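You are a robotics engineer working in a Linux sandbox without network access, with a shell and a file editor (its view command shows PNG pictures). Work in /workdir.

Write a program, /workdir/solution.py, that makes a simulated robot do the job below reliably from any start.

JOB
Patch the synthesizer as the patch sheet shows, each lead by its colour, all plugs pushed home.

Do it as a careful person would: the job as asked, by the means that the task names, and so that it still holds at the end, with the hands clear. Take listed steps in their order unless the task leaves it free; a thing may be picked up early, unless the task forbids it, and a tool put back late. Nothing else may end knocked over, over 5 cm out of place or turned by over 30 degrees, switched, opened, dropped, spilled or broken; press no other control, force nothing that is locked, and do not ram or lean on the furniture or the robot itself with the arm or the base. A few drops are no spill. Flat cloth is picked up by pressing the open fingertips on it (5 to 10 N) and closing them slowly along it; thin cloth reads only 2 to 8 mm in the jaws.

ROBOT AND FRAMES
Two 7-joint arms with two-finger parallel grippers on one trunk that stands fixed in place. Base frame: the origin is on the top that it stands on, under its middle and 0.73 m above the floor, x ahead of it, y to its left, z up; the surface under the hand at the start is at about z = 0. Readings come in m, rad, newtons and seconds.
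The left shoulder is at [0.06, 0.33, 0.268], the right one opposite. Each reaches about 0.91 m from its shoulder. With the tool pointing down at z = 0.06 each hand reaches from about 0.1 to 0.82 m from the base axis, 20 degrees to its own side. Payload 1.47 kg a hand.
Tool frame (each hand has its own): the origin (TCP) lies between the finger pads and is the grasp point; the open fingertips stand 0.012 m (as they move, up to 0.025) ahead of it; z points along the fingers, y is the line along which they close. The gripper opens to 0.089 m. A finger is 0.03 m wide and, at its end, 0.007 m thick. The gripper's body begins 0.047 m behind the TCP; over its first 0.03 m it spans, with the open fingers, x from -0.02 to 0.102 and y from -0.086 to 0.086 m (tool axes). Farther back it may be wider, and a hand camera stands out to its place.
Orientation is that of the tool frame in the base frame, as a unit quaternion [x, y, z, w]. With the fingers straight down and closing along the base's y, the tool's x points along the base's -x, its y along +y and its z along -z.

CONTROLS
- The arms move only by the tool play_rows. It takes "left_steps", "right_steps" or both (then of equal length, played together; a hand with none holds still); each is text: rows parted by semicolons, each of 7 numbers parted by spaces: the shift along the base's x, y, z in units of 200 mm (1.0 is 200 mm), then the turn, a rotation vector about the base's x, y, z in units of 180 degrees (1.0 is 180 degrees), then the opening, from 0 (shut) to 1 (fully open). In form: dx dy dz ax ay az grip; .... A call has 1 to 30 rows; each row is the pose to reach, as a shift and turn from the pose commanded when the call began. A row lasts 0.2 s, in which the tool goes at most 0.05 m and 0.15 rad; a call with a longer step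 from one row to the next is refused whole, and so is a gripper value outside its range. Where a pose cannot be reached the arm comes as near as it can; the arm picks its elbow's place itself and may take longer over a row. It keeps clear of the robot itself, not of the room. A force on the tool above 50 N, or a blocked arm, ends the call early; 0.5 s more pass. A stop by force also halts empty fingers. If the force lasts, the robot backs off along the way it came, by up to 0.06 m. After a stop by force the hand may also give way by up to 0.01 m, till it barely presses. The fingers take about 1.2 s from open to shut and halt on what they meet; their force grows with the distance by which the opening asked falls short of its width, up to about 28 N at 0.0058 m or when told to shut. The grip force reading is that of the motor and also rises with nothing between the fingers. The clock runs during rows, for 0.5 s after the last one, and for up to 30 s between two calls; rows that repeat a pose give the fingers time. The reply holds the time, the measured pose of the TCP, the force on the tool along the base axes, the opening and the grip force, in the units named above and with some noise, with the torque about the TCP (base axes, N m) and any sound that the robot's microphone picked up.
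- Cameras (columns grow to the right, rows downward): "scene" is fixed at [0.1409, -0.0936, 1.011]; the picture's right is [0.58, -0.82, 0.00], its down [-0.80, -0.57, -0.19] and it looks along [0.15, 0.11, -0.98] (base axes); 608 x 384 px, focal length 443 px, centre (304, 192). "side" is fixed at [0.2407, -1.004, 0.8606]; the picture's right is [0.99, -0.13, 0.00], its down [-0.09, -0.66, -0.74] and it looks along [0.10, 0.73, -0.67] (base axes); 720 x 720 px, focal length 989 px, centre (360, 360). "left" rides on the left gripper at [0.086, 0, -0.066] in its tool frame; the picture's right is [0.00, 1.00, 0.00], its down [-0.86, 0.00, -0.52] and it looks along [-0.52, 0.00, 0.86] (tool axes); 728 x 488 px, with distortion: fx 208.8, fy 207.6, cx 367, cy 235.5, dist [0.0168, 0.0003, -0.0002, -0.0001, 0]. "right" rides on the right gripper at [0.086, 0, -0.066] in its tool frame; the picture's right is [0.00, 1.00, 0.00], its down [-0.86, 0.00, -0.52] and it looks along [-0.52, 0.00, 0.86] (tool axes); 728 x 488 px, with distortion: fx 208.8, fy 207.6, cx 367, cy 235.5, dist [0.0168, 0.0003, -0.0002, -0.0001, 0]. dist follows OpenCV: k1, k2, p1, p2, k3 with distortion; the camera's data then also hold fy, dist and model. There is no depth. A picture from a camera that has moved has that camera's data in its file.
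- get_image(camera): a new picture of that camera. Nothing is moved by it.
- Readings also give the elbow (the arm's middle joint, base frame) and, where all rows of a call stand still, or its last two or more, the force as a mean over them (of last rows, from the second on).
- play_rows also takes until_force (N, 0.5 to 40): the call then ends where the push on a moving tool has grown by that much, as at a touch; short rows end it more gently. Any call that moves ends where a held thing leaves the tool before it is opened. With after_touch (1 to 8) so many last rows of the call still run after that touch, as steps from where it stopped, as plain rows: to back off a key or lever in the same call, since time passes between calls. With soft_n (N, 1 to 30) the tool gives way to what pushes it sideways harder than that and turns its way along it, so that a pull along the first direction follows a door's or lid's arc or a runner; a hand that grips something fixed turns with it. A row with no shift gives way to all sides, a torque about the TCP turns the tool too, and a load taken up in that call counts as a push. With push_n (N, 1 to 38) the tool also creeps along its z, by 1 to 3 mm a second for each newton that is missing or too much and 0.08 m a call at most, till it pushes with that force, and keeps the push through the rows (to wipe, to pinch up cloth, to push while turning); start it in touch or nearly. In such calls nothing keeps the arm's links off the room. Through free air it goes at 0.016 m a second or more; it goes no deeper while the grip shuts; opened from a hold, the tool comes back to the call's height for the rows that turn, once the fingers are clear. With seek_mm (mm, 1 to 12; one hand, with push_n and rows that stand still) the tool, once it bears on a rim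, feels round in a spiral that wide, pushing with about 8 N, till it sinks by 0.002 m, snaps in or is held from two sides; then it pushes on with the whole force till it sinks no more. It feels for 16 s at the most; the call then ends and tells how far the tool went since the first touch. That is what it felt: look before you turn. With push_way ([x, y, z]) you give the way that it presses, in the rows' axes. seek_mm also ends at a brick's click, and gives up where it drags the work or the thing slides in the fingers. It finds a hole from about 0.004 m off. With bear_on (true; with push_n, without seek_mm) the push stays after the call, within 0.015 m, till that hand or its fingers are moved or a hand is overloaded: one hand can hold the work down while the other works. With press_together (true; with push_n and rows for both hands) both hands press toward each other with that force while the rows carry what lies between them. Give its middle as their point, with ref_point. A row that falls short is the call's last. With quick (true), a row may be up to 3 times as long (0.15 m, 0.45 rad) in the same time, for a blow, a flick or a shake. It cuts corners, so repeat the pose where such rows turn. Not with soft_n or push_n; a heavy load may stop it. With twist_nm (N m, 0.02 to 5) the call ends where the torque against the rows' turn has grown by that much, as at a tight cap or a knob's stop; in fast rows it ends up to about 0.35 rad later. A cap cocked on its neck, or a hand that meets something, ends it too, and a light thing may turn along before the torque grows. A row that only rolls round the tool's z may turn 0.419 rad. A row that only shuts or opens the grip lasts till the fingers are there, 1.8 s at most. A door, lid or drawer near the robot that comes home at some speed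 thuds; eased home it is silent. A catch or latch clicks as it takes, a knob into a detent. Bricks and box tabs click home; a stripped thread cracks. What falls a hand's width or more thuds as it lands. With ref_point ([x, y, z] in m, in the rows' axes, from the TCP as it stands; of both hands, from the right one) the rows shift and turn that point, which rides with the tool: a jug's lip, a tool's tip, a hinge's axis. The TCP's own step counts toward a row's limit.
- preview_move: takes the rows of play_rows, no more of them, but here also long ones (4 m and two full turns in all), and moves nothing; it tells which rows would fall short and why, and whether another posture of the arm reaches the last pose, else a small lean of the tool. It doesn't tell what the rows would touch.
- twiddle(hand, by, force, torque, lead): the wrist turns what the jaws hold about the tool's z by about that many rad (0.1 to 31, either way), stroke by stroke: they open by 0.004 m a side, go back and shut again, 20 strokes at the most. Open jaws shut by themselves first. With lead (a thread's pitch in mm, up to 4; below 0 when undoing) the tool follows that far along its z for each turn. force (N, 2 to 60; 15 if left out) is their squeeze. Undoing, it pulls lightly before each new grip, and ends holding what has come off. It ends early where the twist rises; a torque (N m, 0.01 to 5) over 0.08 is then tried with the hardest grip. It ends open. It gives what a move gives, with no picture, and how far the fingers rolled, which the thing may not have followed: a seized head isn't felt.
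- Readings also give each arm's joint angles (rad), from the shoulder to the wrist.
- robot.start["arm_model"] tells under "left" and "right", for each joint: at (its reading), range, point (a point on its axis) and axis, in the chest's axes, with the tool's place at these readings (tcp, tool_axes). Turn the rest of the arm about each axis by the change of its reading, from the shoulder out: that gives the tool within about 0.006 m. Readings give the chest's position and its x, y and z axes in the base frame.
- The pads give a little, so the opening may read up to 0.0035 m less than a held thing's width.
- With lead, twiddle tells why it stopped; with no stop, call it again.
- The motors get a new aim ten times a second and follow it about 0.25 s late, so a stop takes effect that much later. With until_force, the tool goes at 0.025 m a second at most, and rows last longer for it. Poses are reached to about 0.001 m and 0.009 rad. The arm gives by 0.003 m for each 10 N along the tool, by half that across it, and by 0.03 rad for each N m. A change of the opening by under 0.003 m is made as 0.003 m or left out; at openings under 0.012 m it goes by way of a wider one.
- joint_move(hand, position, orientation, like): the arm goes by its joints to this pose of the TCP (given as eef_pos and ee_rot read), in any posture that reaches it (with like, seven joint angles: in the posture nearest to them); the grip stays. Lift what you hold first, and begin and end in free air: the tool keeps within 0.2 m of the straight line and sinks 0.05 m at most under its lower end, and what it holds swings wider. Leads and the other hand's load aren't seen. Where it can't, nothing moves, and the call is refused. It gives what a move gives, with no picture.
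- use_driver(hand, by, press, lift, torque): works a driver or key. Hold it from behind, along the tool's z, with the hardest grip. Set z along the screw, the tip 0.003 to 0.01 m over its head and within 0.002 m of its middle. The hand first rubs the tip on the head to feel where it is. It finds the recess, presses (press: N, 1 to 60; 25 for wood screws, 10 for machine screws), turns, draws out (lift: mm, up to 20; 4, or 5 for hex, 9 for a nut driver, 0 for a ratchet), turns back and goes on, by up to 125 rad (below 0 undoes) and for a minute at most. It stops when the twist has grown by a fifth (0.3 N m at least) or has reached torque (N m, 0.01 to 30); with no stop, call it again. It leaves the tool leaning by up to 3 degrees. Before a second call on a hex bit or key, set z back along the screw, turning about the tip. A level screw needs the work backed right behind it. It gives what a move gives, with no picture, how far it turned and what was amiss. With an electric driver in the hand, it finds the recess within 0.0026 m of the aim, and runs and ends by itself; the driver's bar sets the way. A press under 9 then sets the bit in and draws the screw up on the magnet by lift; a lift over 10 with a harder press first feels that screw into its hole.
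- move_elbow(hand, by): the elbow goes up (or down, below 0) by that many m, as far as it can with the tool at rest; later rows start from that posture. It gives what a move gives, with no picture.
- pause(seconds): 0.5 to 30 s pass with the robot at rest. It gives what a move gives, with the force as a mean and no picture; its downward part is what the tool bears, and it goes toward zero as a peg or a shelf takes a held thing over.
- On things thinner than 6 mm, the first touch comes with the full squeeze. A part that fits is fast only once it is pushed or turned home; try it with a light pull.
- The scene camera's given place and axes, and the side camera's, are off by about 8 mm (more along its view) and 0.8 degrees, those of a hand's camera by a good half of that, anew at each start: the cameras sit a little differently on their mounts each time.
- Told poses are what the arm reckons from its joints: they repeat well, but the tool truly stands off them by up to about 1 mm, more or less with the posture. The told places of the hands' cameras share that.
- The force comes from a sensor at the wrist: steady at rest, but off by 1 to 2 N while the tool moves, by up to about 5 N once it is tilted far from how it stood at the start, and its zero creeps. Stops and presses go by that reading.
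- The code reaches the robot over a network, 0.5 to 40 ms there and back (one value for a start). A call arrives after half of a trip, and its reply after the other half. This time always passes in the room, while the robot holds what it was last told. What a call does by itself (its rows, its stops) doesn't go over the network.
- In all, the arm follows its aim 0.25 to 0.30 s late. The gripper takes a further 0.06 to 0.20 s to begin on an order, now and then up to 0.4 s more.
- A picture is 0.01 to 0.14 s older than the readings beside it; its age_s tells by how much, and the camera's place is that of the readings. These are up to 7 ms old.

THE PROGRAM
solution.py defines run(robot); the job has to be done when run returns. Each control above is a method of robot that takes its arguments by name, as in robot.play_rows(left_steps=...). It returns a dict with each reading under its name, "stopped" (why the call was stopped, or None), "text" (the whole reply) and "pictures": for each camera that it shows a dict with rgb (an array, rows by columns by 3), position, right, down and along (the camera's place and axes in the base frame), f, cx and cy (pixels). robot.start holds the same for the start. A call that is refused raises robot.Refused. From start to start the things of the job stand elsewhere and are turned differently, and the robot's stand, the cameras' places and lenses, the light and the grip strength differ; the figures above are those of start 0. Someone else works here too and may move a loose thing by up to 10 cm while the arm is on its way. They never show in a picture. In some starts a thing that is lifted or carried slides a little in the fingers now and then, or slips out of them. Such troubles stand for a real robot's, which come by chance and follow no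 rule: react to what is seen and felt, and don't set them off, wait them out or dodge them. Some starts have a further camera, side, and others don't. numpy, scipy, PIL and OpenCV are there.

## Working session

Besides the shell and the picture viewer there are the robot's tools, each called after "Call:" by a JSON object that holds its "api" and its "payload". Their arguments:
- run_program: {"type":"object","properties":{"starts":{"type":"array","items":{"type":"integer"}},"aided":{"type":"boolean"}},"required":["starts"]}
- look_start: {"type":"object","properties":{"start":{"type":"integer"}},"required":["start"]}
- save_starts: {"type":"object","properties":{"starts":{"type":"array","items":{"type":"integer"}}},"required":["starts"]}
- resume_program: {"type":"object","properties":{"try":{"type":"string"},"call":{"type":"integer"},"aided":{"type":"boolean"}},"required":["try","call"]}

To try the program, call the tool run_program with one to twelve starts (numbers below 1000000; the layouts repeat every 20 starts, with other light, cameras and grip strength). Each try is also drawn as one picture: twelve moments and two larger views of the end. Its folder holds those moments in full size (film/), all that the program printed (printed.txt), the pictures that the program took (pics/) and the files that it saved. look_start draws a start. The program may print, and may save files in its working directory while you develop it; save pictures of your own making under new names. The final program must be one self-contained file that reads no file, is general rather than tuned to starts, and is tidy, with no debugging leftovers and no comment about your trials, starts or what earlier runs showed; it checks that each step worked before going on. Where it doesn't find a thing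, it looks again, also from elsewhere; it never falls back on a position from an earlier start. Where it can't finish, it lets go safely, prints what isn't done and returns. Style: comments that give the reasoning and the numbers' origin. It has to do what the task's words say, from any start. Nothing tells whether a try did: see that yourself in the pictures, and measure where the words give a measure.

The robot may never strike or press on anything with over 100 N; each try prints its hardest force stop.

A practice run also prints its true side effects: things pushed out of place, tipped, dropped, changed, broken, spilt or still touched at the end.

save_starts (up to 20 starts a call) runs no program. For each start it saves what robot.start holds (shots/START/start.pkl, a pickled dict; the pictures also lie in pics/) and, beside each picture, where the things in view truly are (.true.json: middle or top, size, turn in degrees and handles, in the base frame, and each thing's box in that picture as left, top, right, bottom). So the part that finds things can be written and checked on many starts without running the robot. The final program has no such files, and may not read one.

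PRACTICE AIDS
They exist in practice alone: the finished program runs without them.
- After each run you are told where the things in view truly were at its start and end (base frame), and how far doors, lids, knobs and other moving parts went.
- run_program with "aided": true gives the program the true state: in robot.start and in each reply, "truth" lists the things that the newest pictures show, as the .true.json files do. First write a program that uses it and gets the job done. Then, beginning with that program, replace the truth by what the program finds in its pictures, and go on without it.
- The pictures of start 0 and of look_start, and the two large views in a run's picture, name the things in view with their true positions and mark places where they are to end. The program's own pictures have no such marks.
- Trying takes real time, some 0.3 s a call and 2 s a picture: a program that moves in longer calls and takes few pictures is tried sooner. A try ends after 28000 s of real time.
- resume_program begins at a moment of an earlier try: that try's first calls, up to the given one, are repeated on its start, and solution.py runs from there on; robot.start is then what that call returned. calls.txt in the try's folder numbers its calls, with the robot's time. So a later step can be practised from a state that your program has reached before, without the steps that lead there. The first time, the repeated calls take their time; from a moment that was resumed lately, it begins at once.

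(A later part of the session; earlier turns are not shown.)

```bash
cd /workdir && cat src/a_head.py src/b_see.py
```

```text
"""Patch a desktop synthesizer as its patch sheet shows.

The hand cameras find the panel, calibrate themselves on its jack rings and read the sheet.
A lead's first plug is taken by its barrel with the hand leaning over the cord, so that it can be
stood upright over its jack. A plug that lies too awkwardly for that, as the second one mostly
does, is taken as it lies; the other hand then holds its pin while the fingers swing in line
with it. The tip feels for the jack, and the plug is pushed until it is heard to snap home.
At the end the cameras check that every plug stands in its jack at the height of home.

Lengths are in metres, forces in newtons, and angles in degrees except for the joints'.
"""
import contextlib
import functools
import itertools
from collections import namedtuple

import cv2
import numpy as np
from scipy.optimize import least_squares
from scipy.spatial.transform import Rotation

X, Y, Z = np.eye(3)
RANDOM = np.random.default_rng(0)
DOWN = np.diag([-1.0, 1.0, -1.0])  # the tool's axes with the fingers straight down

# The things, as measured in rectified pictures. The synthesizer's frame has its origin on the
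# bench under the middle of the case, with x away from the robot and y to the left.
BOARD_Z, PANEL_Z = 0.009, 0.0665
BOARD = ((-0.160, -0.370, -0.1), (0.160, 0.370, BOARD_Z))
DOORPOST = (-0.256, 0.5, 0)  # where the wall at the bench's left end gives way to a doorway
ROOM_DEPTH = 0.62            # from there to the framed boards on the wall behind the bench
CASE = ((-0.098, -0.164, -0.1), (0.098, 0.164, PANEL_Z))
CHEEKS = (((-0.098, 0.150, -0.1), (0.098, 0.164, 0.070)),
          ((-0.098, -0.164, -0.1), (0.098, -0.150, 0.070)))
KNOBS = ((0.036, -0.137, 0.0), (0.060, 0.137, 0.081))
ROWS = {"OUT": -0.006, "IN": -0.061}
JACKS = {(row, column): np.array([x, 0.125 - 0.05 * column, PANEL_Z])
         for row, x in ROWS.items() for column in range(6)}
RING = (0.0040, 0.0086)  # inner and outer radius of the bright ring round a jack

# The sheet leans back by 60 degrees and draws the six modules in the panel's own order.
SHEET_WIDTH, SHEET_LENGTH, SHEET_LEAN = 0.42, 0.304, 60
SHEET_PITCH, SHEET_ROWS, SHEET_HEADER = 0.0645, {"OUT": 0.1746, "IN": 0.124}, 0.254

# A plug, along its axis from the middle of its coloured barrel toward the tip.
TAIL, SHOULDER, COLLAR, TIP = -0.0305, -0.0165, 0.0185, 0.0485
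BARREL_RADIUS, PIN_RADIUS = 0.0075, 0.0032
HOME_Z = PANEL_Z + COLLAR  # the barrel's middle once the collar is down on the jack
# Most cords of seated plugs arch up to 0.17 m, but between two plugs a loop can stand 0.28 m high.
OVER_PLUGS, OVER_CORDS, OVER_LOOPS = 0.125, 0.195, 0.285
# How far apart a lead's two tails may be taken: its 0.42 m, less the bends round the fingers.
LEASH = 0.32
TUG = 3.5  # over the force reading's noise in motion, and a third of what drags the synthesizer

# Each lead's hue with its tolerance, and the saturation that tells it from the most similar
# things near by (the wall and the board's rim for yellow, the bench mat for green). In the
# hand's shadow the light is warmer, which takes green down to a hue of about 104.
COLOURS = {"red": (358, 14, 0.47), "yellow": (49, 11, 0.54),
           "green": (126, 31, 0.42), "blue": (226, 24, 0.40)}

Plug = namedtuple("Plug", "centre axis")  # the barrel's middle, and the way the tip points
Pose = namedtuple("Pose", "at axes")      # a frame's origin and its axes as columns

# A hand camera's nominal place in its tool frame (right, down and along as columns).
CAMERA = Pose(np.array([0.086, 0, -0.066]),
              np.array([[0, 1, 0], [-0.856, 0, -0.517], [-0.517, 0, 0.856]]).T)


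class Trouble(Exception):
    """A step did not work; the caller may look again and retry."""


class Refusal(Trouble):
    """The robot would not make a move, and has stayed where it was."""


def unit(v):
    return v / np.linalg.norm(v, axis=-1, keepdims=True)


def turn(axis, degrees):
    return Rotation.from_rotvec(np.radians(degrees) * unit(np.asarray(axis, float))).as_matrix()


def angle_between(a, b):
    return np.degrees(np.arccos(np.clip(np.sum(unit(a) * unit(b), axis=-1), -1, 1)))


def turn_between(a, b):
    """The rotation vector (rad) that takes the axes a to the axes b."""
    return Rotation.from_matrix(b @ a.T).as_rotvec()


def to_world(frame, points):
    return np.asarray(points) @ frame.axes.T + frame.at


def to_frame(frame, points):
    return (np.asarray(points) - frame.at) @ frame.axes


def box_corners(box):
    return np.array(list(itertools.product(*zip(*box))))


def box_distance(points, box):
    low, high = np.array(box)
    beyond = np.maximum(low - points, points - high)
    return np.linalg.norm(np.maximum(beyond, 0), axis=-1) + np.minimum(beyond.max(axis=-1), 0)


def segment_distance(points, a, b):
    share = np.clip((points - a) @ (b - a) / np.sum((b - a) ** 2), 0, 1)
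    return np.linalg.norm(points - a - share[..., None] * (b - a), axis=-1)


def plug_points(plug, start=TAIL, end=TIP):
    return plug.centre + np.linspace(start, end, 10)[:, None] * plug.axis


def gripper_boxes(opening):
    """The gripper's outline in the tool frame, measured in side views; the fingertips first."""
    w = opening / 2
    finger = [((-0.0155, w, 0.012), (0.0155, w + 0.007, 0.025)),
              ((-0.0155, w, -0.018), (0.0155, w + 0.0135, 0.012)),
              ((-0.012, w, -0.030), (0.012, w + 0.022, -0.018)),
              ((-0.012, w, -0.038), (0.012, w + 0.036, -0.030)),
              ((-0.012, w, -0.075), (0.012, w + 0.050, -0.038))]
    boxes = []
    for (x0, y0, z0), (x1, y1, z1) in finger:
        boxes += [((x0, y0, z0), (x1, y1, z1)), ((x0, -y1, z0), (x1, -y0, z1))]
    return boxes + [((-0.026, -0.040, -0.075), (0.026, 0.040, -0.050)),   # palm
                    ((-0.038, -0.052, -0.158), (0.038, 0.052, -0.075)),   # body
                    ((-0.038, -0.038, -0.200), (0.038, 0.038, -0.158)),   # flange
                    ((-0.057, -0.017, -0.122), (-0.035, 0.017, -0.084)),  # box on the body
                    ((0.035, -0.013, -0.130), (0.085, 0.013, -0.090)),    # camera bracket
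                    ((0.076, -0.013, -0.100), (0.108, 0.013, -0.068))]    # camera


# ---------------------------------------------------------------------------------- seeing

class Camera:
    """What has been learnt about a hand's camera."""

    def __init__(self):
        self.mount = np.zeros(6)  # shift and turn (rad) from its told place, in its own axes
        self.gains = np.ones(3)   # white balance


class View:
    """A hand camera's picture, with the geometry that is needed to measure in it."""

    def __init__(self, picture, camera, grippers):
        """grippers: the pose and the opening of each hand, which may hide things."""
        self.picture, self.camera, self.grippers = picture, camera, grippers
        self.rgb = picture["rgb"].astype(np.float32)
        self.grey = self.rgb.mean(axis=2)
        self.height, self.width = self.grey.shape
        self.focal = np.array([picture["f"], picture["fy"]])
        self.middle = np.array([picture["cx"], picture["cy"]])
        self.masks = {}
        self.place(camera.mount)
        self.covered = self.gripper_mask()

    def place(self, mount):
        told = np.column_stack([self.picture[k] for k in ("right", "down", "along")])
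        self.at = self.picture["position"] + told @ mount[:3]
        self.axes = told @ Rotation.from_rotvec(mount[3:]).as_matrix()

    def project(self, points):
        """Pixel and depth of each point."""
        local = to_frame(self, points)
        depth = local[..., 2]
        x, y = (np.clip(local[..., i] / np.maximum(depth, 1e-3), -8, 8) for i in (0, 1))
        k1, k2, p1, p2, k3 = self.picture["dist"]
        r2 = x * x + y * y
        radial = 1 + r2 * (k1 + r2 * (k2 + r2 * k3))
        bent = np.stack([x * radial + 2 * p1 * x * y + p2 * (r2 + 2 * x * x),
                         y * radial + 2 * p2 * x * y + p1 * (r2 + 2 * y * y)], axis=-1)
        return self.middle + self.focal * bent, depth

    def rays(self, pixels):
        scaled = ((np.asarray(pixels) - self.middle) / self.focal).reshape(-1, 1, 2)
        flat = cv2.undistortPoints(scaled, np.eye(3), np.asarray(self.picture["dist"]))[:, 0]
        return unit(np.column_stack([flat, np.ones(len(flat))])) @ self.axes.T

    def lookup(self, image, points, outside=0):
        """The image's value at the pixel nearest to each point."""
        pixels, depth = self.project(points)
        u, v = np.moveaxis(np.rint(pixels).astype(int), -1, 0)
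        inside = (depth > 0.02) & (u >= 0) & (u < self.width) & (v >= 0) & (v < self.height)
        values = image[np.where(inside, v, 0), np.where(inside, u, 0)]
        return np.where(inside if image.ndim == 2 else inside[..., None], values, outside)

    def rectify(self, image, frame, xs, ys, z):
        """The image as it falls on a level plane: rows along the frame's x, columns along y."""
        grid = np.stack(np.broadcast_arrays(xs[:, None], ys[None], z), axis=-1)
        pixels = self.project(to_world(frame, grid))[0].astype(np.float32)
        return cv2.remap(image, pixels[..., 0], pixels[..., 1], cv2.INTER_LINEAR)

    def gripper_mask(self):
        mask = np.zeros(self.grey.shape, np.uint8)
        mask[390:] = 1  # the camera's own gripper body fills the last rows
        for pose, opening in self.grippers:
            for box in gripper_boxes(opening):
                pixels, depth = self.project(to_world(pose, box_corners(box)))
                if depth.min() > 0.03:
                    cv2.fillConvexPoly(mask, cv2.convexHull(np.rint(pixels).astype(np.int32)), 1)
        return cv2.dilate(mask, np.ones((5, 5), np.uint8)) > 0

    def shows(self, points):
        return ~self.lookup(self.covered, points, True)

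    def lead_hides(self, point, radius):
        """Whether a lead lies across a level disc round a point."""
        disc = point + radius * np.array([0 * X, X, -X, Y, -Y])
        return any(self.lookup(self.mask(colour), disc).max() > 0.5 for colour in COLOURS)

    def mask(self, colour):
        """How much of each pixel has a lead's colour, from 0 to 1."""
        if colour not in self.masks:
            rgb = cv2.GaussianBlur(self.rgb * self.camera.gains.astype(np.float32), (0, 0), 0.6)
            hue, saturation, value = cv2.split(cv2.cvtColor(rgb, cv2.COLOR_RGB2HSV))
            saturation *= value / (value + 6)  # grain alone gives dark pixels a colour
            for name, (own, tolerance, least) in COLOURS.items():
                off = np.abs((hue - own + 180) % 360 - 180)
                self.masks[name] = (np.clip((tolerance - off) / 6 + 0.5, 0, 1)
                                    * np.clip((saturation - least) / 0.2 + 0.5, 0, 1))
        return self.masks[colour]


def balance_white(view, synth):
    """The board is a neutral grey, and the median passes over what lies on it."""
    spots = np.array([(x, y, BOARD_Z) for x in np.arange(-0.145, 0.15, 0.005)
                      for y in np.arange(-0.35, 0.35, 0.005) if x < -0.125 or abs(y) > 0.24])
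    spots = to_world(synth, spots)
    spots = spots[view.shows(spots)]
    if len(spots) < 100:
        raise Trouble("too little of the board is in view")
    grey = np.median(view.lookup(view.rgb, spots), axis=0)
    view.camera.gains = grey.mean() / grey


def ring_scores(image, step):
    """Normalised correlation of a rectified picture with a jack's ring."""
    reach = int(0.0115 / step)
    r = np.hypot(*np.mgrid[-reach:reach + 1, -reach:reach + 1]) * step
    window = (r < 0.0115).astype(np.float32)
    window /= window.sum()
    ring = np.clip(np.minimum(r - RING[0], RING[1] - r) / 0.001 + 0.5, 0, 1)
    ring -= np.sum(ring * window)
    ring /= np.sqrt(np.sum(ring ** 2 * window))
    spread = cv2.filter2D(image ** 2, -1, window) - cv2.filter2D(image, -1, window) ** 2
    # The floor under the spread keeps the grain on a plain surface from scoring.
    return cv2.filter2D(image, -1, ring * window) / np.sqrt(np.maximum(spread, 0) + 9)


def find_panel(view, jacks):
    """Search the whole picture for these jacks' rings: the mean score, and the frame."""
    step = 0.0015
    xs, ys = np.arange(0.0, 0.7, step), np.arange(-0.5, 0.5, step)
    flat = view.rectify(view.grey, Pose(np.zeros(3), np.eye(3)), xs, ys, PANEL_Z)
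    # The blur and widening allow for a camera that is not yet calibrated.
    scores = cv2.dilate(np.maximum(ring_scores(flat, step), 0), np.ones((3, 3), np.uint8))
    scores = cv2.GaussianBlur(scores, (0, 0), 0.7)
    best = (0.0, None)
    for yaw in np.arange(-45, 46, 1.5):
        axes = turn(Z, yaw)
        shifts = [np.rint((axes @ JACKS[jack])[:2] / step).astype(int) for jack in jacks]
        total = sum(np.roll(scores, -shift, axis=(0, 1)) for shift in shifts) / len(jacks)
        i, j = np.unravel_index(total.argmax(), total.shape)
        if total[i, j] > best[0]:
            best = (total[i, j], Pose(np.array([xs[i], ys[j], 0.0]), axes))
    return best


def find_rings(view, synth, jacks, reach):
    """The pixels at the middle of those jacks' rings that show clearly near their places."""
    step, found = 0.0005, {}
    border = int(0.012 / step)
    span = np.arange(-reach - border * step, reach + border * step, step)
    for jack in jacks:
        x, y, z = JACKS[jack]
        rim = [(x + dx, y + dy, z) for dx in (-0.008, 0.008) for dy in (-0.008, 0.008)]
        if not view.shows(to_world(synth, rim)).all():
            continue
        scores = ring_scores(view.rectify(view.grey, synth, x + span, y + span, z), step)
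        inner = scores[border:-border, border:-border]
        i, j = np.unravel_index(inner.argmax(), inner.shape)
        if inner[i, j] > 0.72 and 0 < i < len(inner) - 1 and 0 < j < len(inner) - 1:
            fine = [0.5 * (a - c) / (a - 2 * b + c)
                    for a, b, c in (inner[i - 1:i + 2, j], inner[i, j - 1:j + 2])]
            dx, dy = span[[i + border, j + border]] + step * np.array(fine)
            found[jack] = view.project(to_world(synth, (x + dx, y + dy, z)))[0]
    return found


def fit_panel(sightings, synth, cameras=()):
    """Fit the synthesizer's frame, and these cameras' mounts, to (view, rings) pairs.
    Also gives the misfit, which is about 0.1 where the views agree."""
    # The cameras sit about 4 mm and half a degree off their told places. In each posture the
    # arm's told pose is off by a further 0.5 mm and a tenth of a degree; a ring by 0.25 pixels.
    mounting, wobble, grain = np.repeat([0.004, 0.008], 3), np.repeat([0.0005, 0.002], 3), 0.25
    sightings = [(view, rings) for view, rings in sightings if rings]

    def frame(values):
        return Pose(synth.at + 0.001 * np.array([*values[:2], 0]), turn(Z, values[2]) @ synth.axes)

    def misses(values):
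        mounts, errors = np.split(values[3:].reshape(-1, 6), [len(cameras)])
        for camera, mount in zip(cameras, mounts):
            camera.mount = mount * mounting
        pixels = []
        for (view, rings), error in zip(sightings, errors):
            view.place(view.camera.mount + error * wobble)
            spots = to_world(frame(values), [JACKS[jack] for jack in rings])
            pixels.append(view.project(spots)[0] - list(rings.values()))
        return np.concatenate(pixels).ravel()

    fit = least_squares(lambda values: np.append(misses(values) / grain, values[3:]),
                        np.zeros(3 + 6 * (len(cameras) + len(sightings))), loss="soft_l1")
    misses(fit.x)  # leaves the cameras at the fitted mounts
    return frame(fit.x), fit.cost / len(fit.fun)


def sheet_points(across, up):
    """Points on the paper in the sheet's frame, which lies at the middle of its lower edge."""
    across, up = np.broadcast_arrays(across, up)
    lean = np.radians(SHEET_LEAN)
    return np.stack([up * np.cos(lean), across, up * np.sin(lean)], axis=-1)


def read_sheet(view, synth):
    """The sheet's frame and, for each colour, the two jacks that the sheet draws in it."""
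    across = np.array([(2.5 - column) * SHEET_PITCH for _, column in JACKS])
    up = np.array([SHEET_ROWS[row] for row, _ in JACKS])
    rgb = view.rgb * view.camera.gains.astype(np.float32)
    darkest = cv2.GaussianBlur(rgb.min(axis=2), (0, 0), 1.2)
    ink = 1 - darkest / (cv2.dilate(darkest, np.ones((25, 25), np.uint8)) + 1)
    ink[view.covered] = 0

    def inked(places, axes, dy, dup):
        return view.lookup(ink, places[:, None] + sheet_points(across + dy, up + dup) @ axes.T)

    def search(middle, yaws, reach, step):
        """Every jack is drawn as a dot with bare paper beside it, below the header strip."""
        span = np.arange(-reach, reach + step / 2, step)
        places = middle + np.array(list(itertools.product(span, span, [0])))
        best = (-np.inf, None, None)
        for yaw in yaws:
            axes = turn(Z, yaw)
            dots = sum(inked(places, axes, dy, dup) for dy, dup in
                       ((0.004, 0), (-0.004, 0), (0, 0.004), (0, -0.004))) / 4
            paper = sum(inked(places, axes, dy, dup) for dy, dup in
                        ((0.017, 0), (-0.017, 0), (0.006, -0.014), (-0.006, -0.014))) / 4
            header = inked(places, axes, 0.026, SHEET_HEADER - up)
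            scores = np.minimum(dots - paper, 0.5).mean(axis=1) + 0.2 * header.mean(axis=1)
            if scores.max() > best[0]:
                best = (scores.max(), places[scores.argmax()], yaw)
        return best[1:]

    # The sheet stands somewhere behind the board.
    place, yaw = search(to_world(synth, 0.24 * X), range(-24, 25, 4), 0.16, 0.005)
    place, yaw = search(place, yaw + np.arange(-3, 4), 0.008, 0.001)
    sheet = Pose(place, turn(Z, yaw))

    disc = np.array([(dy, dup) for dy in np.linspace(-0.006, 0.006, 7)
                     for dup in np.linspace(-0.005, 0.005, 7)])
    spots = to_world(sheet, sheet_points(across[:, None] + disc[:, 0], up[:, None] + disc[:, 1]))
    if not view.shows(spots).all():
        raise Trouble("part of the sheet is hidden")
    patch = {}
    for colour in COLOURS:
        filled = view.lookup(view.mask(colour), spots).mean(axis=1)
        patch[colour] = [jack for jack, share in zip(JACKS, filled) if share > 0.55]
        if sorted(row for row, _ in patch[colour]) != ["IN", "OUT"]:
            raise Trouble(f"the sheet's {colour} lead is not clear")
    return sheet, patch


def plug_outline(eye, rays, centres, axes):
    """For each plug and ray: how far the ray passes outside the plug's coloured part, and
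    where along the plug it passes."""
    offsets = centres - eye
    cos = axes @ rays.T
    sin = np.sqrt(np.maximum(1 - cos ** 2, 1e-4))
    across = np.abs(np.cross(axes, offsets) @ rays.T) / sin
    along = (cos * (offsets @ rays.T) - np.sum(offsets * axes, axis=1)[:, None]) / sin ** 2

    def cylinder(start, end, radius):
        cap = np.sqrt(np.maximum(radius ** 2 - across ** 2, 0)) * np.abs(cos)
        return np.maximum(across - radius, np.maximum(start - along, along - end) * sin - cap)

    sleeve = np.interp(along, (TAIL, SHOULDER), (0.0028, 0.0043))
    coloured = np.minimum(cylinder(SHOULDER, -SHOULDER, BARREL_RADIUS),
                          cylinder(TAIL - 0.004, SHOULDER, sleeve))
    metal = np.minimum(cylinder(-SHOULDER, COLLAR, 0.006), cylinder(COLLAR, TIP, PIN_RADIUS))
    return np.where(cos < 0, np.maximum(coloured, -metal), coloured), along


def behind_case(synth, eye, points):
    """Whether the synthesizer stands between the eye and each point."""
    start = to_frame(synth, eye)
    way = to_frame(synth, points) - start
    case = np.array(CASE) + [[-0.003, -0.003, 0], [0.003, 0.003, 0.005]]  # with cheeks and doubt
    ends = (case[:, None] - start) / np.where(way == 0, 1e-9, way)
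    enter, leave = ends.min(axis=0).max(axis=-1), ends.max(axis=0).min(axis=-1)
    return (enter < leave) & (enter < 1) & (leave > 0)


class Evidence:
    """The pixels of one view round a point, to compare with the outline of a plug."""

    def __init__(self, view, colour, synth, centre, mate=None):
        self.eye = view.at
        self.range = np.linalg.norm(centre - view.at)
        pixels = view.project(centre + box_corners(((-0.03,) * 3, (0.03,) * 3)))[0]
        low = np.maximum(pixels.min(axis=0).astype(int), 0)
        high = np.minimum(pixels.max(axis=0).astype(int), (view.width, view.height))
        stride = 2 if self.range < 0.14 else 1
        u, v = (a.ravel() for a in np.meshgrid(*map(np.arange, low, high, (stride, stride))))
        self.pixel = self.range / view.focal[0]
        self.rays = view.rays(np.column_stack([u, v])) if len(u) else np.zeros((0, 3))
        self.seen = view.mask(colour)[v, u]
        # Where something else may be in front, the lack of colour tells nothing.
        others = sum(view.mask(other)[v, u] for other in COLOURS if other != colour)
        self.hidden = (view.covered[v, u] | (others > 0.3)
                       | behind_case(synth, view.at, view.at + self.rays * (self.range - 0.01)))
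        self.keep(np.linalg.norm(np.cross(self.rays, centre - view.at), axis=1) < 0.038)
        if mate is not None:  # nor does the colour of the lead's other plug
            self.keep(next(self.outline(mate)) > 0.5 * self.pixel)

    def keep(self, chosen):
        self.rays, self.seen, self.hidden = self.rays[chosen], self.seen[chosen], self.hidden[chosen]

    def thinned(self):
        """Some 700 pixels are enough for a coarse search."""
        self.keep(slice(None, None, len(self.rays) // 700 + 1))
        return self

    def outline(self, plug):
        return (a[0] for a in plug_outline(self.eye, self.rays, plug.centre[None], plug.axis[None]))

    def misses(self, outside, blur):
        """The colour that the outline predicts, less the colour seen."""
        miss = 0.5 - 0.5 * np.tanh(outside / blur) - self.seen
        return np.where(self.hidden, np.minimum(miss, 0), miss)

    def match(self, plug):
        """The share of the plug in plain view, and how well the colour fills just that outline."""
        outside, along = self.outline(plug)
        inside = outside < -0.6 * self.pixel
        border = (outside > self.pixel) & (outside < self.pixel + 0.004) & (along > TAIL)
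        plain = inside & (~self.hidden | (self.seen > 0.5))
        if plain.sum() < 8 or not border.any():
            return 0.0, 0.0
        return plain.sum() / inside.sum(), self.seen[plain].mean() - self.seen[border].mean()


def fit_plug(views, colour, synth, plug, mate=None):
    """Refine a plug's pose on its outline in the views. Gives the pose and each view's match."""
    first = plug
    # One view cannot tell depth, so there the plug keeps its height and its slope.
    stiffness = np.array([1, 1, 1 if len(views) > 1 else 400])
    for blur in (0.0022, 0.0):
        evidence = [Evidence(view, colour, synth, plug.centre, mate) for view in views]
        for item in evidence:
            outside, along = item.outline(plug)
            item.keep((outside < 0.005 + 2 * blur) & (along > TAIL))
        base, sideways = plug, np.linalg.svd(plug.axis[None])[2][1:]

        def moved(values):
            return Plug(base.centre + 0.001 * values[:3],
                        unit(base.axis + 0.05 * values[3:5] @ sideways))

        def misses(values):
            trial = moved(values)
            # A threshold makes an outline a little too wide or narrow: one value for each view.
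            parts = [item.misses(next(item.outline(trial)) + 0.5 * item.pixel * bias,
                                 max(blur, item.pixel)) for item, bias in zip(evidence, values[5:])]
            return np.concatenate(parts + [0.3 * values[5:],
                                           25 * stiffness * (trial.centre - first.centre),
                                           0.7 * stiffness * (trial.axis - first.axis)])

        plug = moved(least_squares(misses, np.zeros(5 + len(views)), loss="soft_l1", f_scale=0.3,
                                   ftol=1e-4, max_nfev=25).x)
    return plug, np.array([Evidence(view, colour, synth, plug.centre, mate).match(plug)
                           for view in views])


def is_plug(matches, views_needed=2):
    """Whether enough views show the plug plainly, and none that could see it speaks against it."""
    plain = matches[matches[:, 0] > 0.35, 1]
    return len(plain) >= views_needed and plain.min() > 0.42 and plain.mean() > 0.58


def presence(views, colour, synth, plug):
    """How well the views bear out a plug at just this pose: over 0.5 if it is there, under 0.15
    if it is not, and 1 if it is hidden from them all."""
    matches = [Evidence(view, colour, synth, plug.centre).match(plug) for view in views]
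    return np.median([match for share, match in matches if share > 0.35] or 1)


def guess_plug(views, colour, synth, point):
    """The pose near a point whose outline best fills the colour, from all directions."""
    count = np.arange(160)
    z, spin = 1 - (count + 0.5) / 80, count * np.pi * (3 - np.sqrt(5))  # an even spiral
    ways = np.column_stack([np.sqrt(1 - z * z) * np.cos(spin), np.sqrt(1 - z * z) * np.sin(spin), z])
    axes = np.tile(ways, (5, 1))
    centres = point + axes * np.repeat(np.linspace(-0.010, 0.010, 5), len(ways))[:, None]
    costs = np.zeros(len(axes))
    for view in views:
        item = Evidence(view, colour, synth, point).thinned()
        if len(item.rays):
            outside = plug_outline(item.eye, item.rays, centres, axes)[0]
            costs += np.mean(item.misses(outside, 0.002) ** 2, axis=1)
    return Plug(centres[costs.argmin()], axes[costs.argmin()])


def thick_spots(views, colour, wanted):
    """The likeliest places for a barrel, of those that wanted allows. It is three times as thick
    as its cord, so it lies where every view shows thick colour."""
    thickness = []
    for view in views:
        solid = cv2.morphologyEx((view.mask(colour) > 0.5).astype(np.uint8), cv2.MORPH_CLOSE,
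                                 np.ones((3, 3), np.uint8))
        thickness.append(cv2.distanceTransform(solid, cv2.DIST_L2, 5))
    candidates = []
    for view, thick in zip(views, thickness):
        smooth = cv2.GaussianBlur(thick, (0, 0), 1.5)
        v, u = np.nonzero((smooth == cv2.dilate(smooth, np.ones((11, 11), np.uint8))) & (thick > 2.5))
        for ray in view.rays(np.column_stack([u, v])) if len(u) else ():
            points = view.at + ray * np.arange(0.08, 0.6, 0.002)[:, None]
            points = points[wanted(points)]
            radii = np.array([other.lookup(image, points) * other.project(points)[1] / other.focal[0]
                              for other, image in zip(views, thickness)])
            score = np.sort(np.where(radii < 0.013, np.minimum(radii, BARREL_RADIUS), 0), axis=0)
            if len(points) and score[-2].max() > 0.004:
                best = (score[-2] + 0.5 * score.sum(axis=0)).argmax()
                candidates.append((score[-2, best], points[best]))
    spots = []
    for _, point in sorted(candidates, key=lambda candidate: -candidate[0]):
        if all(np.linalg.norm(point - other) > 0.012 for other in spots):
            spots.append(point)
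    return spots[:10]


def find_plugs(views, colour, synth, spots, wanted):
    """The plugs at these spots that two or more views agree on, best first."""
    found = []
    for spot in spots:
        plug, matches = fit_plug(views, colour, synth, guess_plug(views, colour, synth, spot))
        if is_plug(matches) and wanted(plug.centre[None])[0]:
            found.append((np.sum(matches[:, 0] * matches[:, 1]), plug))
    plugs = []
    for _, plug in sorted(found, key=lambda entry: -entry[0]):
        # Lines of sight to two different plugs also cross: a blob can serve only one plug.
        sights = [(view.at, view.at + unit(plug.centre - view.at)) for view in views]
        if not any(segment_distance(plug_points(other, SHOULDER, COLLAR), *sight).min() < 0.006
                   for other in plugs for sight in sights):
            plugs.append(plug)
    return plugs


def find_pair(views, colour, synth, point):
    """A lead's two plugs, if they lie level round a point and so close that they show as one."""
    span = np.arange(-0.02, 0.021, 0.004)
    places = point + np.array(list(itertools.product(span, span, [0])))
    ways = np.array([turn(Z, yaw) @ X for yaw in range(0, 360, 10)])
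    centres, axes = np.repeat(places, len(ways), axis=0), np.tile(ways, (len(places), 1))
    evidence = [Evidence(view, colour, synth, point).thinned() for view in views]
    covers = np.hstack([plug_outline(item.eye, item.rays, centres, axes)[0] < 0 for item in evidence])
    # An outline gains by each coloured pixel and loses by each bare one; a pair counts each once.
    worth = np.concatenate([np.where(item.hidden, item.seen, 2 * item.seen - 1) for item in evidence])
    alone = covers @ worth
    best = np.argsort(-alone)[:400]
    together = alone[best] + alone[best, None] - (covers[best] * worth) @ covers[best].T
    a, b = (Plug(centres[best[i]], axes[best[i]])
            for i in np.unravel_index(together.argmax(), together.shape))
    for _ in range(2):
        a, of_a = fit_plug(views, colour, synth, a, b)
        b, of_b = fit_plug(views, colour, synth, b, a)
    apart = np.linalg.norm(a.centre - b.centre) > 2 * BARREL_RADIUS - 0.002
    return [a, b] if apart and is_plug(of_a) and is_plug(of_b) else []
```

```bash
cd /workdir && sed -n 1,330p src/c_move.py
```

```text
# ---------------------------------------------------------------------------------- moving

@functools.lru_cache(maxsize=None)
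def gripper_points(opening):
    """Points over the gripper's outline; the first 16 are the corners of the fingertips."""
    boxes = gripper_boxes(opening)
    points = [box_corners(box) for box in boxes[:2]]
    for box in boxes[2:]:
        ticks = [np.linspace(a, b, int(np.ceil((b - a) / 0.02)) + 1) for a, b in zip(*box)]
        grid = np.array(list(itertools.product(*ticks)))
        points.append(grid[box_distance(grid, box) > -1e-6])
    return np.concatenate(points)


def stack(poses):
    return Pose(np.array([pose.at for pose in poses]), np.array([pose.axes for pose in poses]))


def carry_points(tools, points):
    """Points given in the tool frame, for each of a stack of tool poses."""
    return tools.at[:, None] + points @ tools.axes.transpose(0, 2, 1)


def gaps(a, b):
    """The distance from each point of a to each point of b."""
    return np.linalg.norm(a[..., None, :] - b[..., None, :, :], axis=-1)


def blend(a, b, pivot=np.zeros(3)):
    """Poses after a and up to b, 25 mm or 0.15 rad apart; the tool's point pivot goes straight."""
    start, end, spin = to_world(a, pivot), to_world(b, pivot), turn_between(a.axes, b.axes)
    count = int(max(np.linalg.norm(end - start) / 0.025, np.linalg.norm(spin) / 0.15)) + 1
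    poses = []
    for share in np.arange(1, count + 1) / count:
        axes = Rotation.from_rotvec(spin * share).as_matrix() @ a.axes
        poses.append(Pose(start + share * (end - start) - axes @ pivot, axes))
    return poses


def through(marks):
    return [pose for a, b in zip(marks, marks[1:]) for pose in blend(a, b)]


def raised(pose, by):
    return Pose(pose.at + by * Z, pose.axes)


def shortfall(value, wanted):
    """0 where the value is as large as wanted, rising to 1 where it is nothing."""
    return np.maximum(1 - value / wanted, 0)


def heard(reading, sound):
    return any("heard" in line and sound in line for line in reading["text"].splitlines())


class Scene:
    """Where things are, and how much room they leave."""

    def __init__(self):
        self.synth = self.sheet = None
        self.seated = {}  # jack: colour
        self.loose = {}   # colour: plugs last seen lying about
        self.failed_grips = []  # where the fingertips were in the grips that came to nothing
        self.doorpost = np.array([0.1, 0.42, 0])  # until it is known, as near as the arm allows

    def jack(self, jack):
        return to_world(self.synth, JACKS[jack])

    def ground(self, points, margin=0):
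        """The height of the highest surface within a margin of each point's plumb line."""
        local = to_frame(self.synth, points)[..., :2]
        height = np.zeros(local.shape[:-1])
        for low, high in (BOARD, CASE, *CHEEKS):
            height[np.all((local + margin > low[:2]) & (local - margin < high[:2]), axis=-1)] = high[2]
        return height

    def room(self, points):
        """Each point's distance from the bench, the board, the synthesizer and the sheet."""
        if self.synth is None:
            return points[..., 2] - 0.2  # until it is seen, keep well over the work
        local = to_frame(self.synth, points)
        room = functools.reduce(np.minimum, (box_distance(local, box) for box in
                                             (BOARD, CASE, KNOBS, *CHEEKS)), points[..., 2])
        # Until the sheet is read, all the room behind the board may be taken by it.
        sheet = self.sheet or Pose(to_world(self.synth, 0.16 * X), self.synth.axes)
        paper = Pose(sheet.at, sheet.axes @ turn(Y, -SHEET_LEAN))
        half = SHEET_WIDTH / 2 if self.sheet else 0.5
        return np.minimum(room, box_distance(to_frame(paper, points),
                                             ((0, -half, -0.2), (SHEET_LENGTH, half, 0))))

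    def side_room(self, points):
        """Distance from the walls, and from bounds in the doorway and past the bench's open end."""
        x, y, _ = self.doorpost
        return np.min([box_distance(points, ((x, y, -1), (2, 2, 2))), x + ROOM_DEPTH - points[..., 0],
                       y + 0.12 - points[..., 1], points[..., 1] + 0.66], axis=0)

    @property
    def ceiling(self):
        """The height over all cords."""
        looped = len(set(self.seated.values())) < len(self.seated)
        return OVER_LOOPS if looped else OVER_CORDS

    def cord_room(self, points):
        """Distance from the space that the cords of seated plugs arch through."""
        if not self.seated:
            return np.full(points.shape[:-1], np.inf)
        local = to_frame(self.synth, points)
        wide = ((-0.2, -0.33, 0), (0.2, 0.33, OVER_CORDS - 0.015))
        tall = ((-0.15, -0.2, 0), (0.13, 0.2, self.ceiling - 0.015))
        return np.minimum(box_distance(local, wide), box_distance(local, tall))

    def plug_obstacles(self, but=None):
        """Points along the plugs that stand or lie about."""
        plugs = [Plug(self.jack(jack) + (HOME_Z - PANEL_Z) * Z, -Z) for jack in self.seated]
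        plugs += [plug for plugs in self.loose.values() for plug in plugs if plug is not but]
        return np.concatenate([np.zeros((0, 3))] + [plug_points(plug) for plug in plugs])

    def cord_stems(self):
        """Points along the seated plugs' cords, which rise straight for some 4 cm."""
        return np.array([self.jack(jack) + height * Z for jack in self.seated
                         for height in np.arange(0.055, 0.095, 0.008)]).reshape(-1, 3)

    def hand_room(self, tools, opening, but=None):
        """The least room round the gripper at each tool pose; its tips may touch the ground."""
        points = carry_points(tools, gripper_points(opening))
        room = self.room(points[:, 16:]).min(axis=1)
        if self.synth is None:
            return room
        plugs = gripper_distances(tools, opening, self.plug_obstacles(but)) - BARREL_RADIUS
        return np.minimum(room, plugs.min(axis=1, initial=np.inf))


def gripper_distances(tools, opening, points):
    """The distance of each point from the gripper, at each tool pose."""
    local = (points - tools.at[:, None]) @ tools.axes
    return functools.reduce(np.minimum, (box_distance(local, box) for box in gripper_boxes(opening)))


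class Arm:
    """An arm's kinematics, for many postures at once. The third joint is the spare one."""

    SIX, SEVEN = [0, 1, 3, 4, 5, 6], list(range(7))  # the joints without and with the spare one
    BENDS = np.linspace(-0.9, 0.9, 7)  # farther bends bring the shoulder near a singular posture
    # The arm's shape was carved from its silhouettes. Balls stand for the upper arm, the elbow (2),
    # the forearm's root (2) and tube (2), the wrist's side plate (2) and housing (2), and the hand.
    RADII = np.array([0.06, 0.055, 0.052, 0.052, 0.05, 0.05, 0.05, 0.048, 0.048, 0.048, 0.052,
                      0.055, 0.065, 0.04, 0.03])
    WRIST, FLANGE, PALM = 7, 11, 12  # their places among the balls
    BASE_RADIUS = 0.06
    # The side plates' rounded rims stand out past the balls: each one's hinge, its middle from
    # the wrist (along the forearm, along that hinge and across both), and its radius.
    RIMS = ((3, (-0.3425, 0.097, -0.0775), 0.048), (3, (-0.26, 0.097, 0), 0.048),
            (5, (-0.075, 0.07, 0), 0.039), (5, (0, 0.073, 0), 0.039))
    ROUNDING = 0.015

    def __init__(self, start, name):
        model = start["arm_model"][name]
        chest = Pose(np.array(start["chest position"]), np.array(start["chest axes"]).T)
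        self.told = np.array(model["at"])
        self.low, self.high = np.array(model["range"]).T
        self.high[3] = 2.98  # folded farther, the elbow brings the arm too near itself
        self.points = to_world(chest, model["point"])
        self.ways = unit(np.array(model["axis"]) @ chest.axes.T)
        self.tool = Pose(to_world(chest, model["tcp"]), Rotation.from_matrix(
            chest.axes @ np.array(model["tool_axes"]).T).as_matrix())
        self.crosses = np.array([np.cross(np.eye(3), way) for way in self.ways])
        self.sense = np.sign(self.ways[0, 2])  # one arm's rolling joints count the other way round
        self.side = 1 if name == "left" else -1

    def forward(self, joints):
        """The tool poses, and a point on each joint's axis and its direction."""
        angles = (np.atleast_2d(joints) - self.told)[..., None, None]
        turns = (np.eye(3) + np.sin(angles) * self.crosses
                 + (1 - np.cos(angles)) * (self.crosses @ self.crosses))
        axes, shift = np.tile(np.eye(3), (len(turns), 1, 1)), np.zeros((len(turns), 3))
        points, ways = np.empty((2, len(turns), 7, 3))
        for i in range(7):
            points[:, i], ways[:, i] = axes @ self.points[i] + shift, axes @ self.ways[i]
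            axes = axes @ turns[:, i]
            shift = points[:, i] - axes @ self.points[i]
        return Pose(axes @ self.tool.at + shift, axes @ self.tool.axes), points, ways

    def slack(self, joints):
        return np.minimum(joints - self.low, self.high - joints)

    def tool_at(self, joints):
        return Pose(*(part[0] for part in self.forward(joints)[0]))

    def jacobian(self, tools, points, ways, free=SIX):
        # Turns are weighted by 0.3 m, about the distance from the wrist to the fingertips.
        columns = np.concatenate([np.cross(ways, tools.at[:, None] - points), 0.3 * ways], axis=2)
        return columns[:, free].transpose(0, 2, 1)

    def solve(self, goals, joints, free=SIX):
        """The postures that reach the goals, from these seeds; NaN where none is found."""
        joints = np.array(joints, float)
        for _ in range(20):
            tools, points, ways = self.forward(joints)
            x, z = tools.axes[..., 0], tools.axes[..., 2]
            roll = np.arctan2(np.sum(z * np.cross(x, goals.axes[..., 0]), axis=1),
                              np.sum(x * goals.axes[..., 0], axis=1))
            spin = np.cross(z, goals.axes[..., 2]) + z * roll[:, None]
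            error = np.concatenate([goals.at - tools.at, 0.3 * spin], axis=1)
            there = np.abs(error).max(axis=1) < 1e-4
            if there.all():
                break
            jacobian = self.jacobian(tools, points, ways, free)
            across = jacobian.transpose(0, 2, 1)
            damped = across @ jacobian + 2e-5 * np.eye(len(free))
            step = np.linalg.solve(damped, across @ error[..., None])[..., 0]
            joints[:, free] += step / np.maximum(1, np.abs(step[:, :-1]).max(axis=1) / 0.4)[:, None]
        joints[~there] = np.nan
        return joints

    def bent(self, joints, bends):
        """Seeds for a posture's tool pose at other bends."""
        seeds = np.tile(joints, (len(bends), 1))
        seeds[:, 0] += seeds[:, 2] - bends
        seeds[:, 2] = bends
        return seeds

    def postures(self, goals):
        """For each goal, the elbow-up posture at each bend."""
        goals = Pose(*(np.repeat(part, len(self.BENDS), axis=0) for part in goals))
        wrist = goals.at - 0.247 * goals.axes[..., 2] - self.points[0]
        seeds = np.tile([0, 0.1, 0, 2.2, 0, 1.0, 0], (len(wrist), 1))
        seeds[:, 2] = np.resize(self.BENDS, len(wrist))
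        seeds[:, 0] = np.arctan2(wrist[:, 1], wrist[:, 0]) * self.sense - seeds[:, 2]
        joints = self.solve(goals, seeds)
        joints[:, [4, 6]] = (joints[:, [4, 6]] + np.pi) % (2 * np.pi) - np.pi
        return joints.reshape(-1, len(self.BENDS), 7)

    def balls(self, tools, points, ways):
        elbow, wrist, forearm = points[:, 3], points[:, 4], self.sense * ways[:, 4]
        hinge, wrist_hinge = ways[:, 3], ways[:, 5]
        root = wrist - 0.26 * forearm
        arm = [(points[:, 1] + elbow) / 2, elbow - 0.015 * hinge, elbow + 0.06 * hinge,
               root + 0.06 * hinge, root, root + 0.07 * forearm, root + 0.13 * forearm,
               wrist - 0.065 * forearm + 0.04 * wrist_hinge,
               wrist + 0.04 * wrist_hinge, wrist - 0.01 * wrist_hinge]
        hand = carry_points(tools, np.array([(0, 0, -0.24), (0, 0, -0.16), (0, 0, -0.07),
                                             (0, 0, -0.005), (0.09, 0, -0.09)]))
        return np.concatenate([np.stack(arm, axis=1), hand], axis=1)

    def rims(self, tools, points, ways):
        circle = np.array([turn(Y, angle) @ X for angle in range(0, 360, 45)])
        forearm, rims = self.sense * ways[:, 4], []
        for joint, middle, radius in self.RIMS:
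            axes = np.stack([forearm, ways[:, joint], np.cross(forearm, ways[:, joint])], axis=-1)
            rims.append(carry_points(Pose(points[:, 4], axes), middle + (radius - self.ROUNDING) * circle))
        return np.concatenate(rims, axis=1)

    def base(self, tools, points, ways):
        """Balls round the shoulder, its side plate and its pedestal."""
        shoulder, hinge = points[:, 1], ways[:, 1]
        return np.stack([shoulder + 0.01 * hinge, shoulder - 0.065 * hinge,
                         shoulder - 0.065 * hinge + 0.11 * self.sense * ways[:, 2],
                         shoulder - 0.11 * Z, shoulder - 0.2 * Z], axis=1)


class Hand:
    """Plans and makes one arm's moves. Long moves go by the joints, in short hops that have been
    checked, since the robot's own choice of elbow takes no heed of the room."""

    PARKED = np.array([0, -0.45, 0, 1.95, 0, 0.7, -2.3])  # at its own side, over the other's way

    def __init__(self, job, name):
        self.job, self.name, self.scene = job, name, job.scene
        self.arm, self.camera = Arm(job.reading, name), Camera()
        self.side = self.arm.side
        self.asked = self.width  # the opening last asked for
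        self.held = None         # the plug in the fingers, in the tool frame
        self.span = 0.0          # the opening that was read on that plug
        self.parked, self.other = self.PARKED, None

    def read(self, what):
        return np.array(self.job.reading[f"{self.name}_{what}"])

    @property
    def pose(self):
        return Pose(self.read("eef_pos"), Rotation.from_quat(self.read("ee_rot")).as_matrix())

    @property
    def joints(self):
        return self.read("joint angles")

    @property
    def width(self):
        return float(self.read("gripper_width"))

    @property
    def opening(self):
        return round(self.width, 3)

    @property
    def outline(self):
        """Points over the gripper and the plug that it holds, in the tool frame."""
        held = [] if self.held is None else [plug_points(self.held)]
        return np.concatenate([gripper_points(self.opening), *held])

    def wall_room(self, state):
        return np.hstack([self.scene.side_room(self.arm.balls(*state)) - Arm.RADII,
                          self.scene.side_room(self.arm.rims(*state)) - Arm.ROUNDING])

    def margins(self, joints, other=None):
        """For each posture, what is left of each thing that the arm needs, as a share of plenty.

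        other: the other arm's posture for each, if it will not stand as it does now.
        """
        state = self.arm.forward(joints)
        beside = self.other.arm.forward(self.other.joints if other is None else other)
        balls, radii = self.arm.balls(*state), Arm.RADII
        apart = gaps(balls, self.other.arm.balls(*beside)) - radii[:, None] - radii
        apart[:, Arm.PALM:, Arm.PALM:] = np.inf  # the grippers' outlines are checked instead
        own, others = (gaps(balls[:, Arm.WRIST:], base).min(axis=2) - radii[Arm.WRIST:] - Arm.BASE_RADIUS
                       for base in (self.arm.base(*state), self.other.arm.base(*beside)))
        work = (self.scene.room(balls) - radii)[:, :Arm.FLANGE]
        mast = np.linalg.norm(balls[..., :2], axis=-1) - radii
        agility = np.linalg.svd(self.arm.jacobian(*state), compute_uv=False)
        needs = ((self.wall_room(state), 0.012, 0.04), (work, 0.01, 0.05), (mast, 0.05, 0.09),
                 (own, 0.008, 0.04), (others, 0.028, 0.06), (apart.min(axis=2), 0.015, 0.055),
                 (self.arm.slack(joints), 0.03, 0.2), (agility, 0.015, 0.06))
        return np.column_stack([(value.min(axis=1) - least) / (plenty - least)
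                                for value, least, plenty in needs])

    def costs(self, joints, other=None, start=None):
        """How awkward each posture is; infinite where it is not allowed.

        From a start that is itself too tight, the arm may pass through others that are as tight.
```

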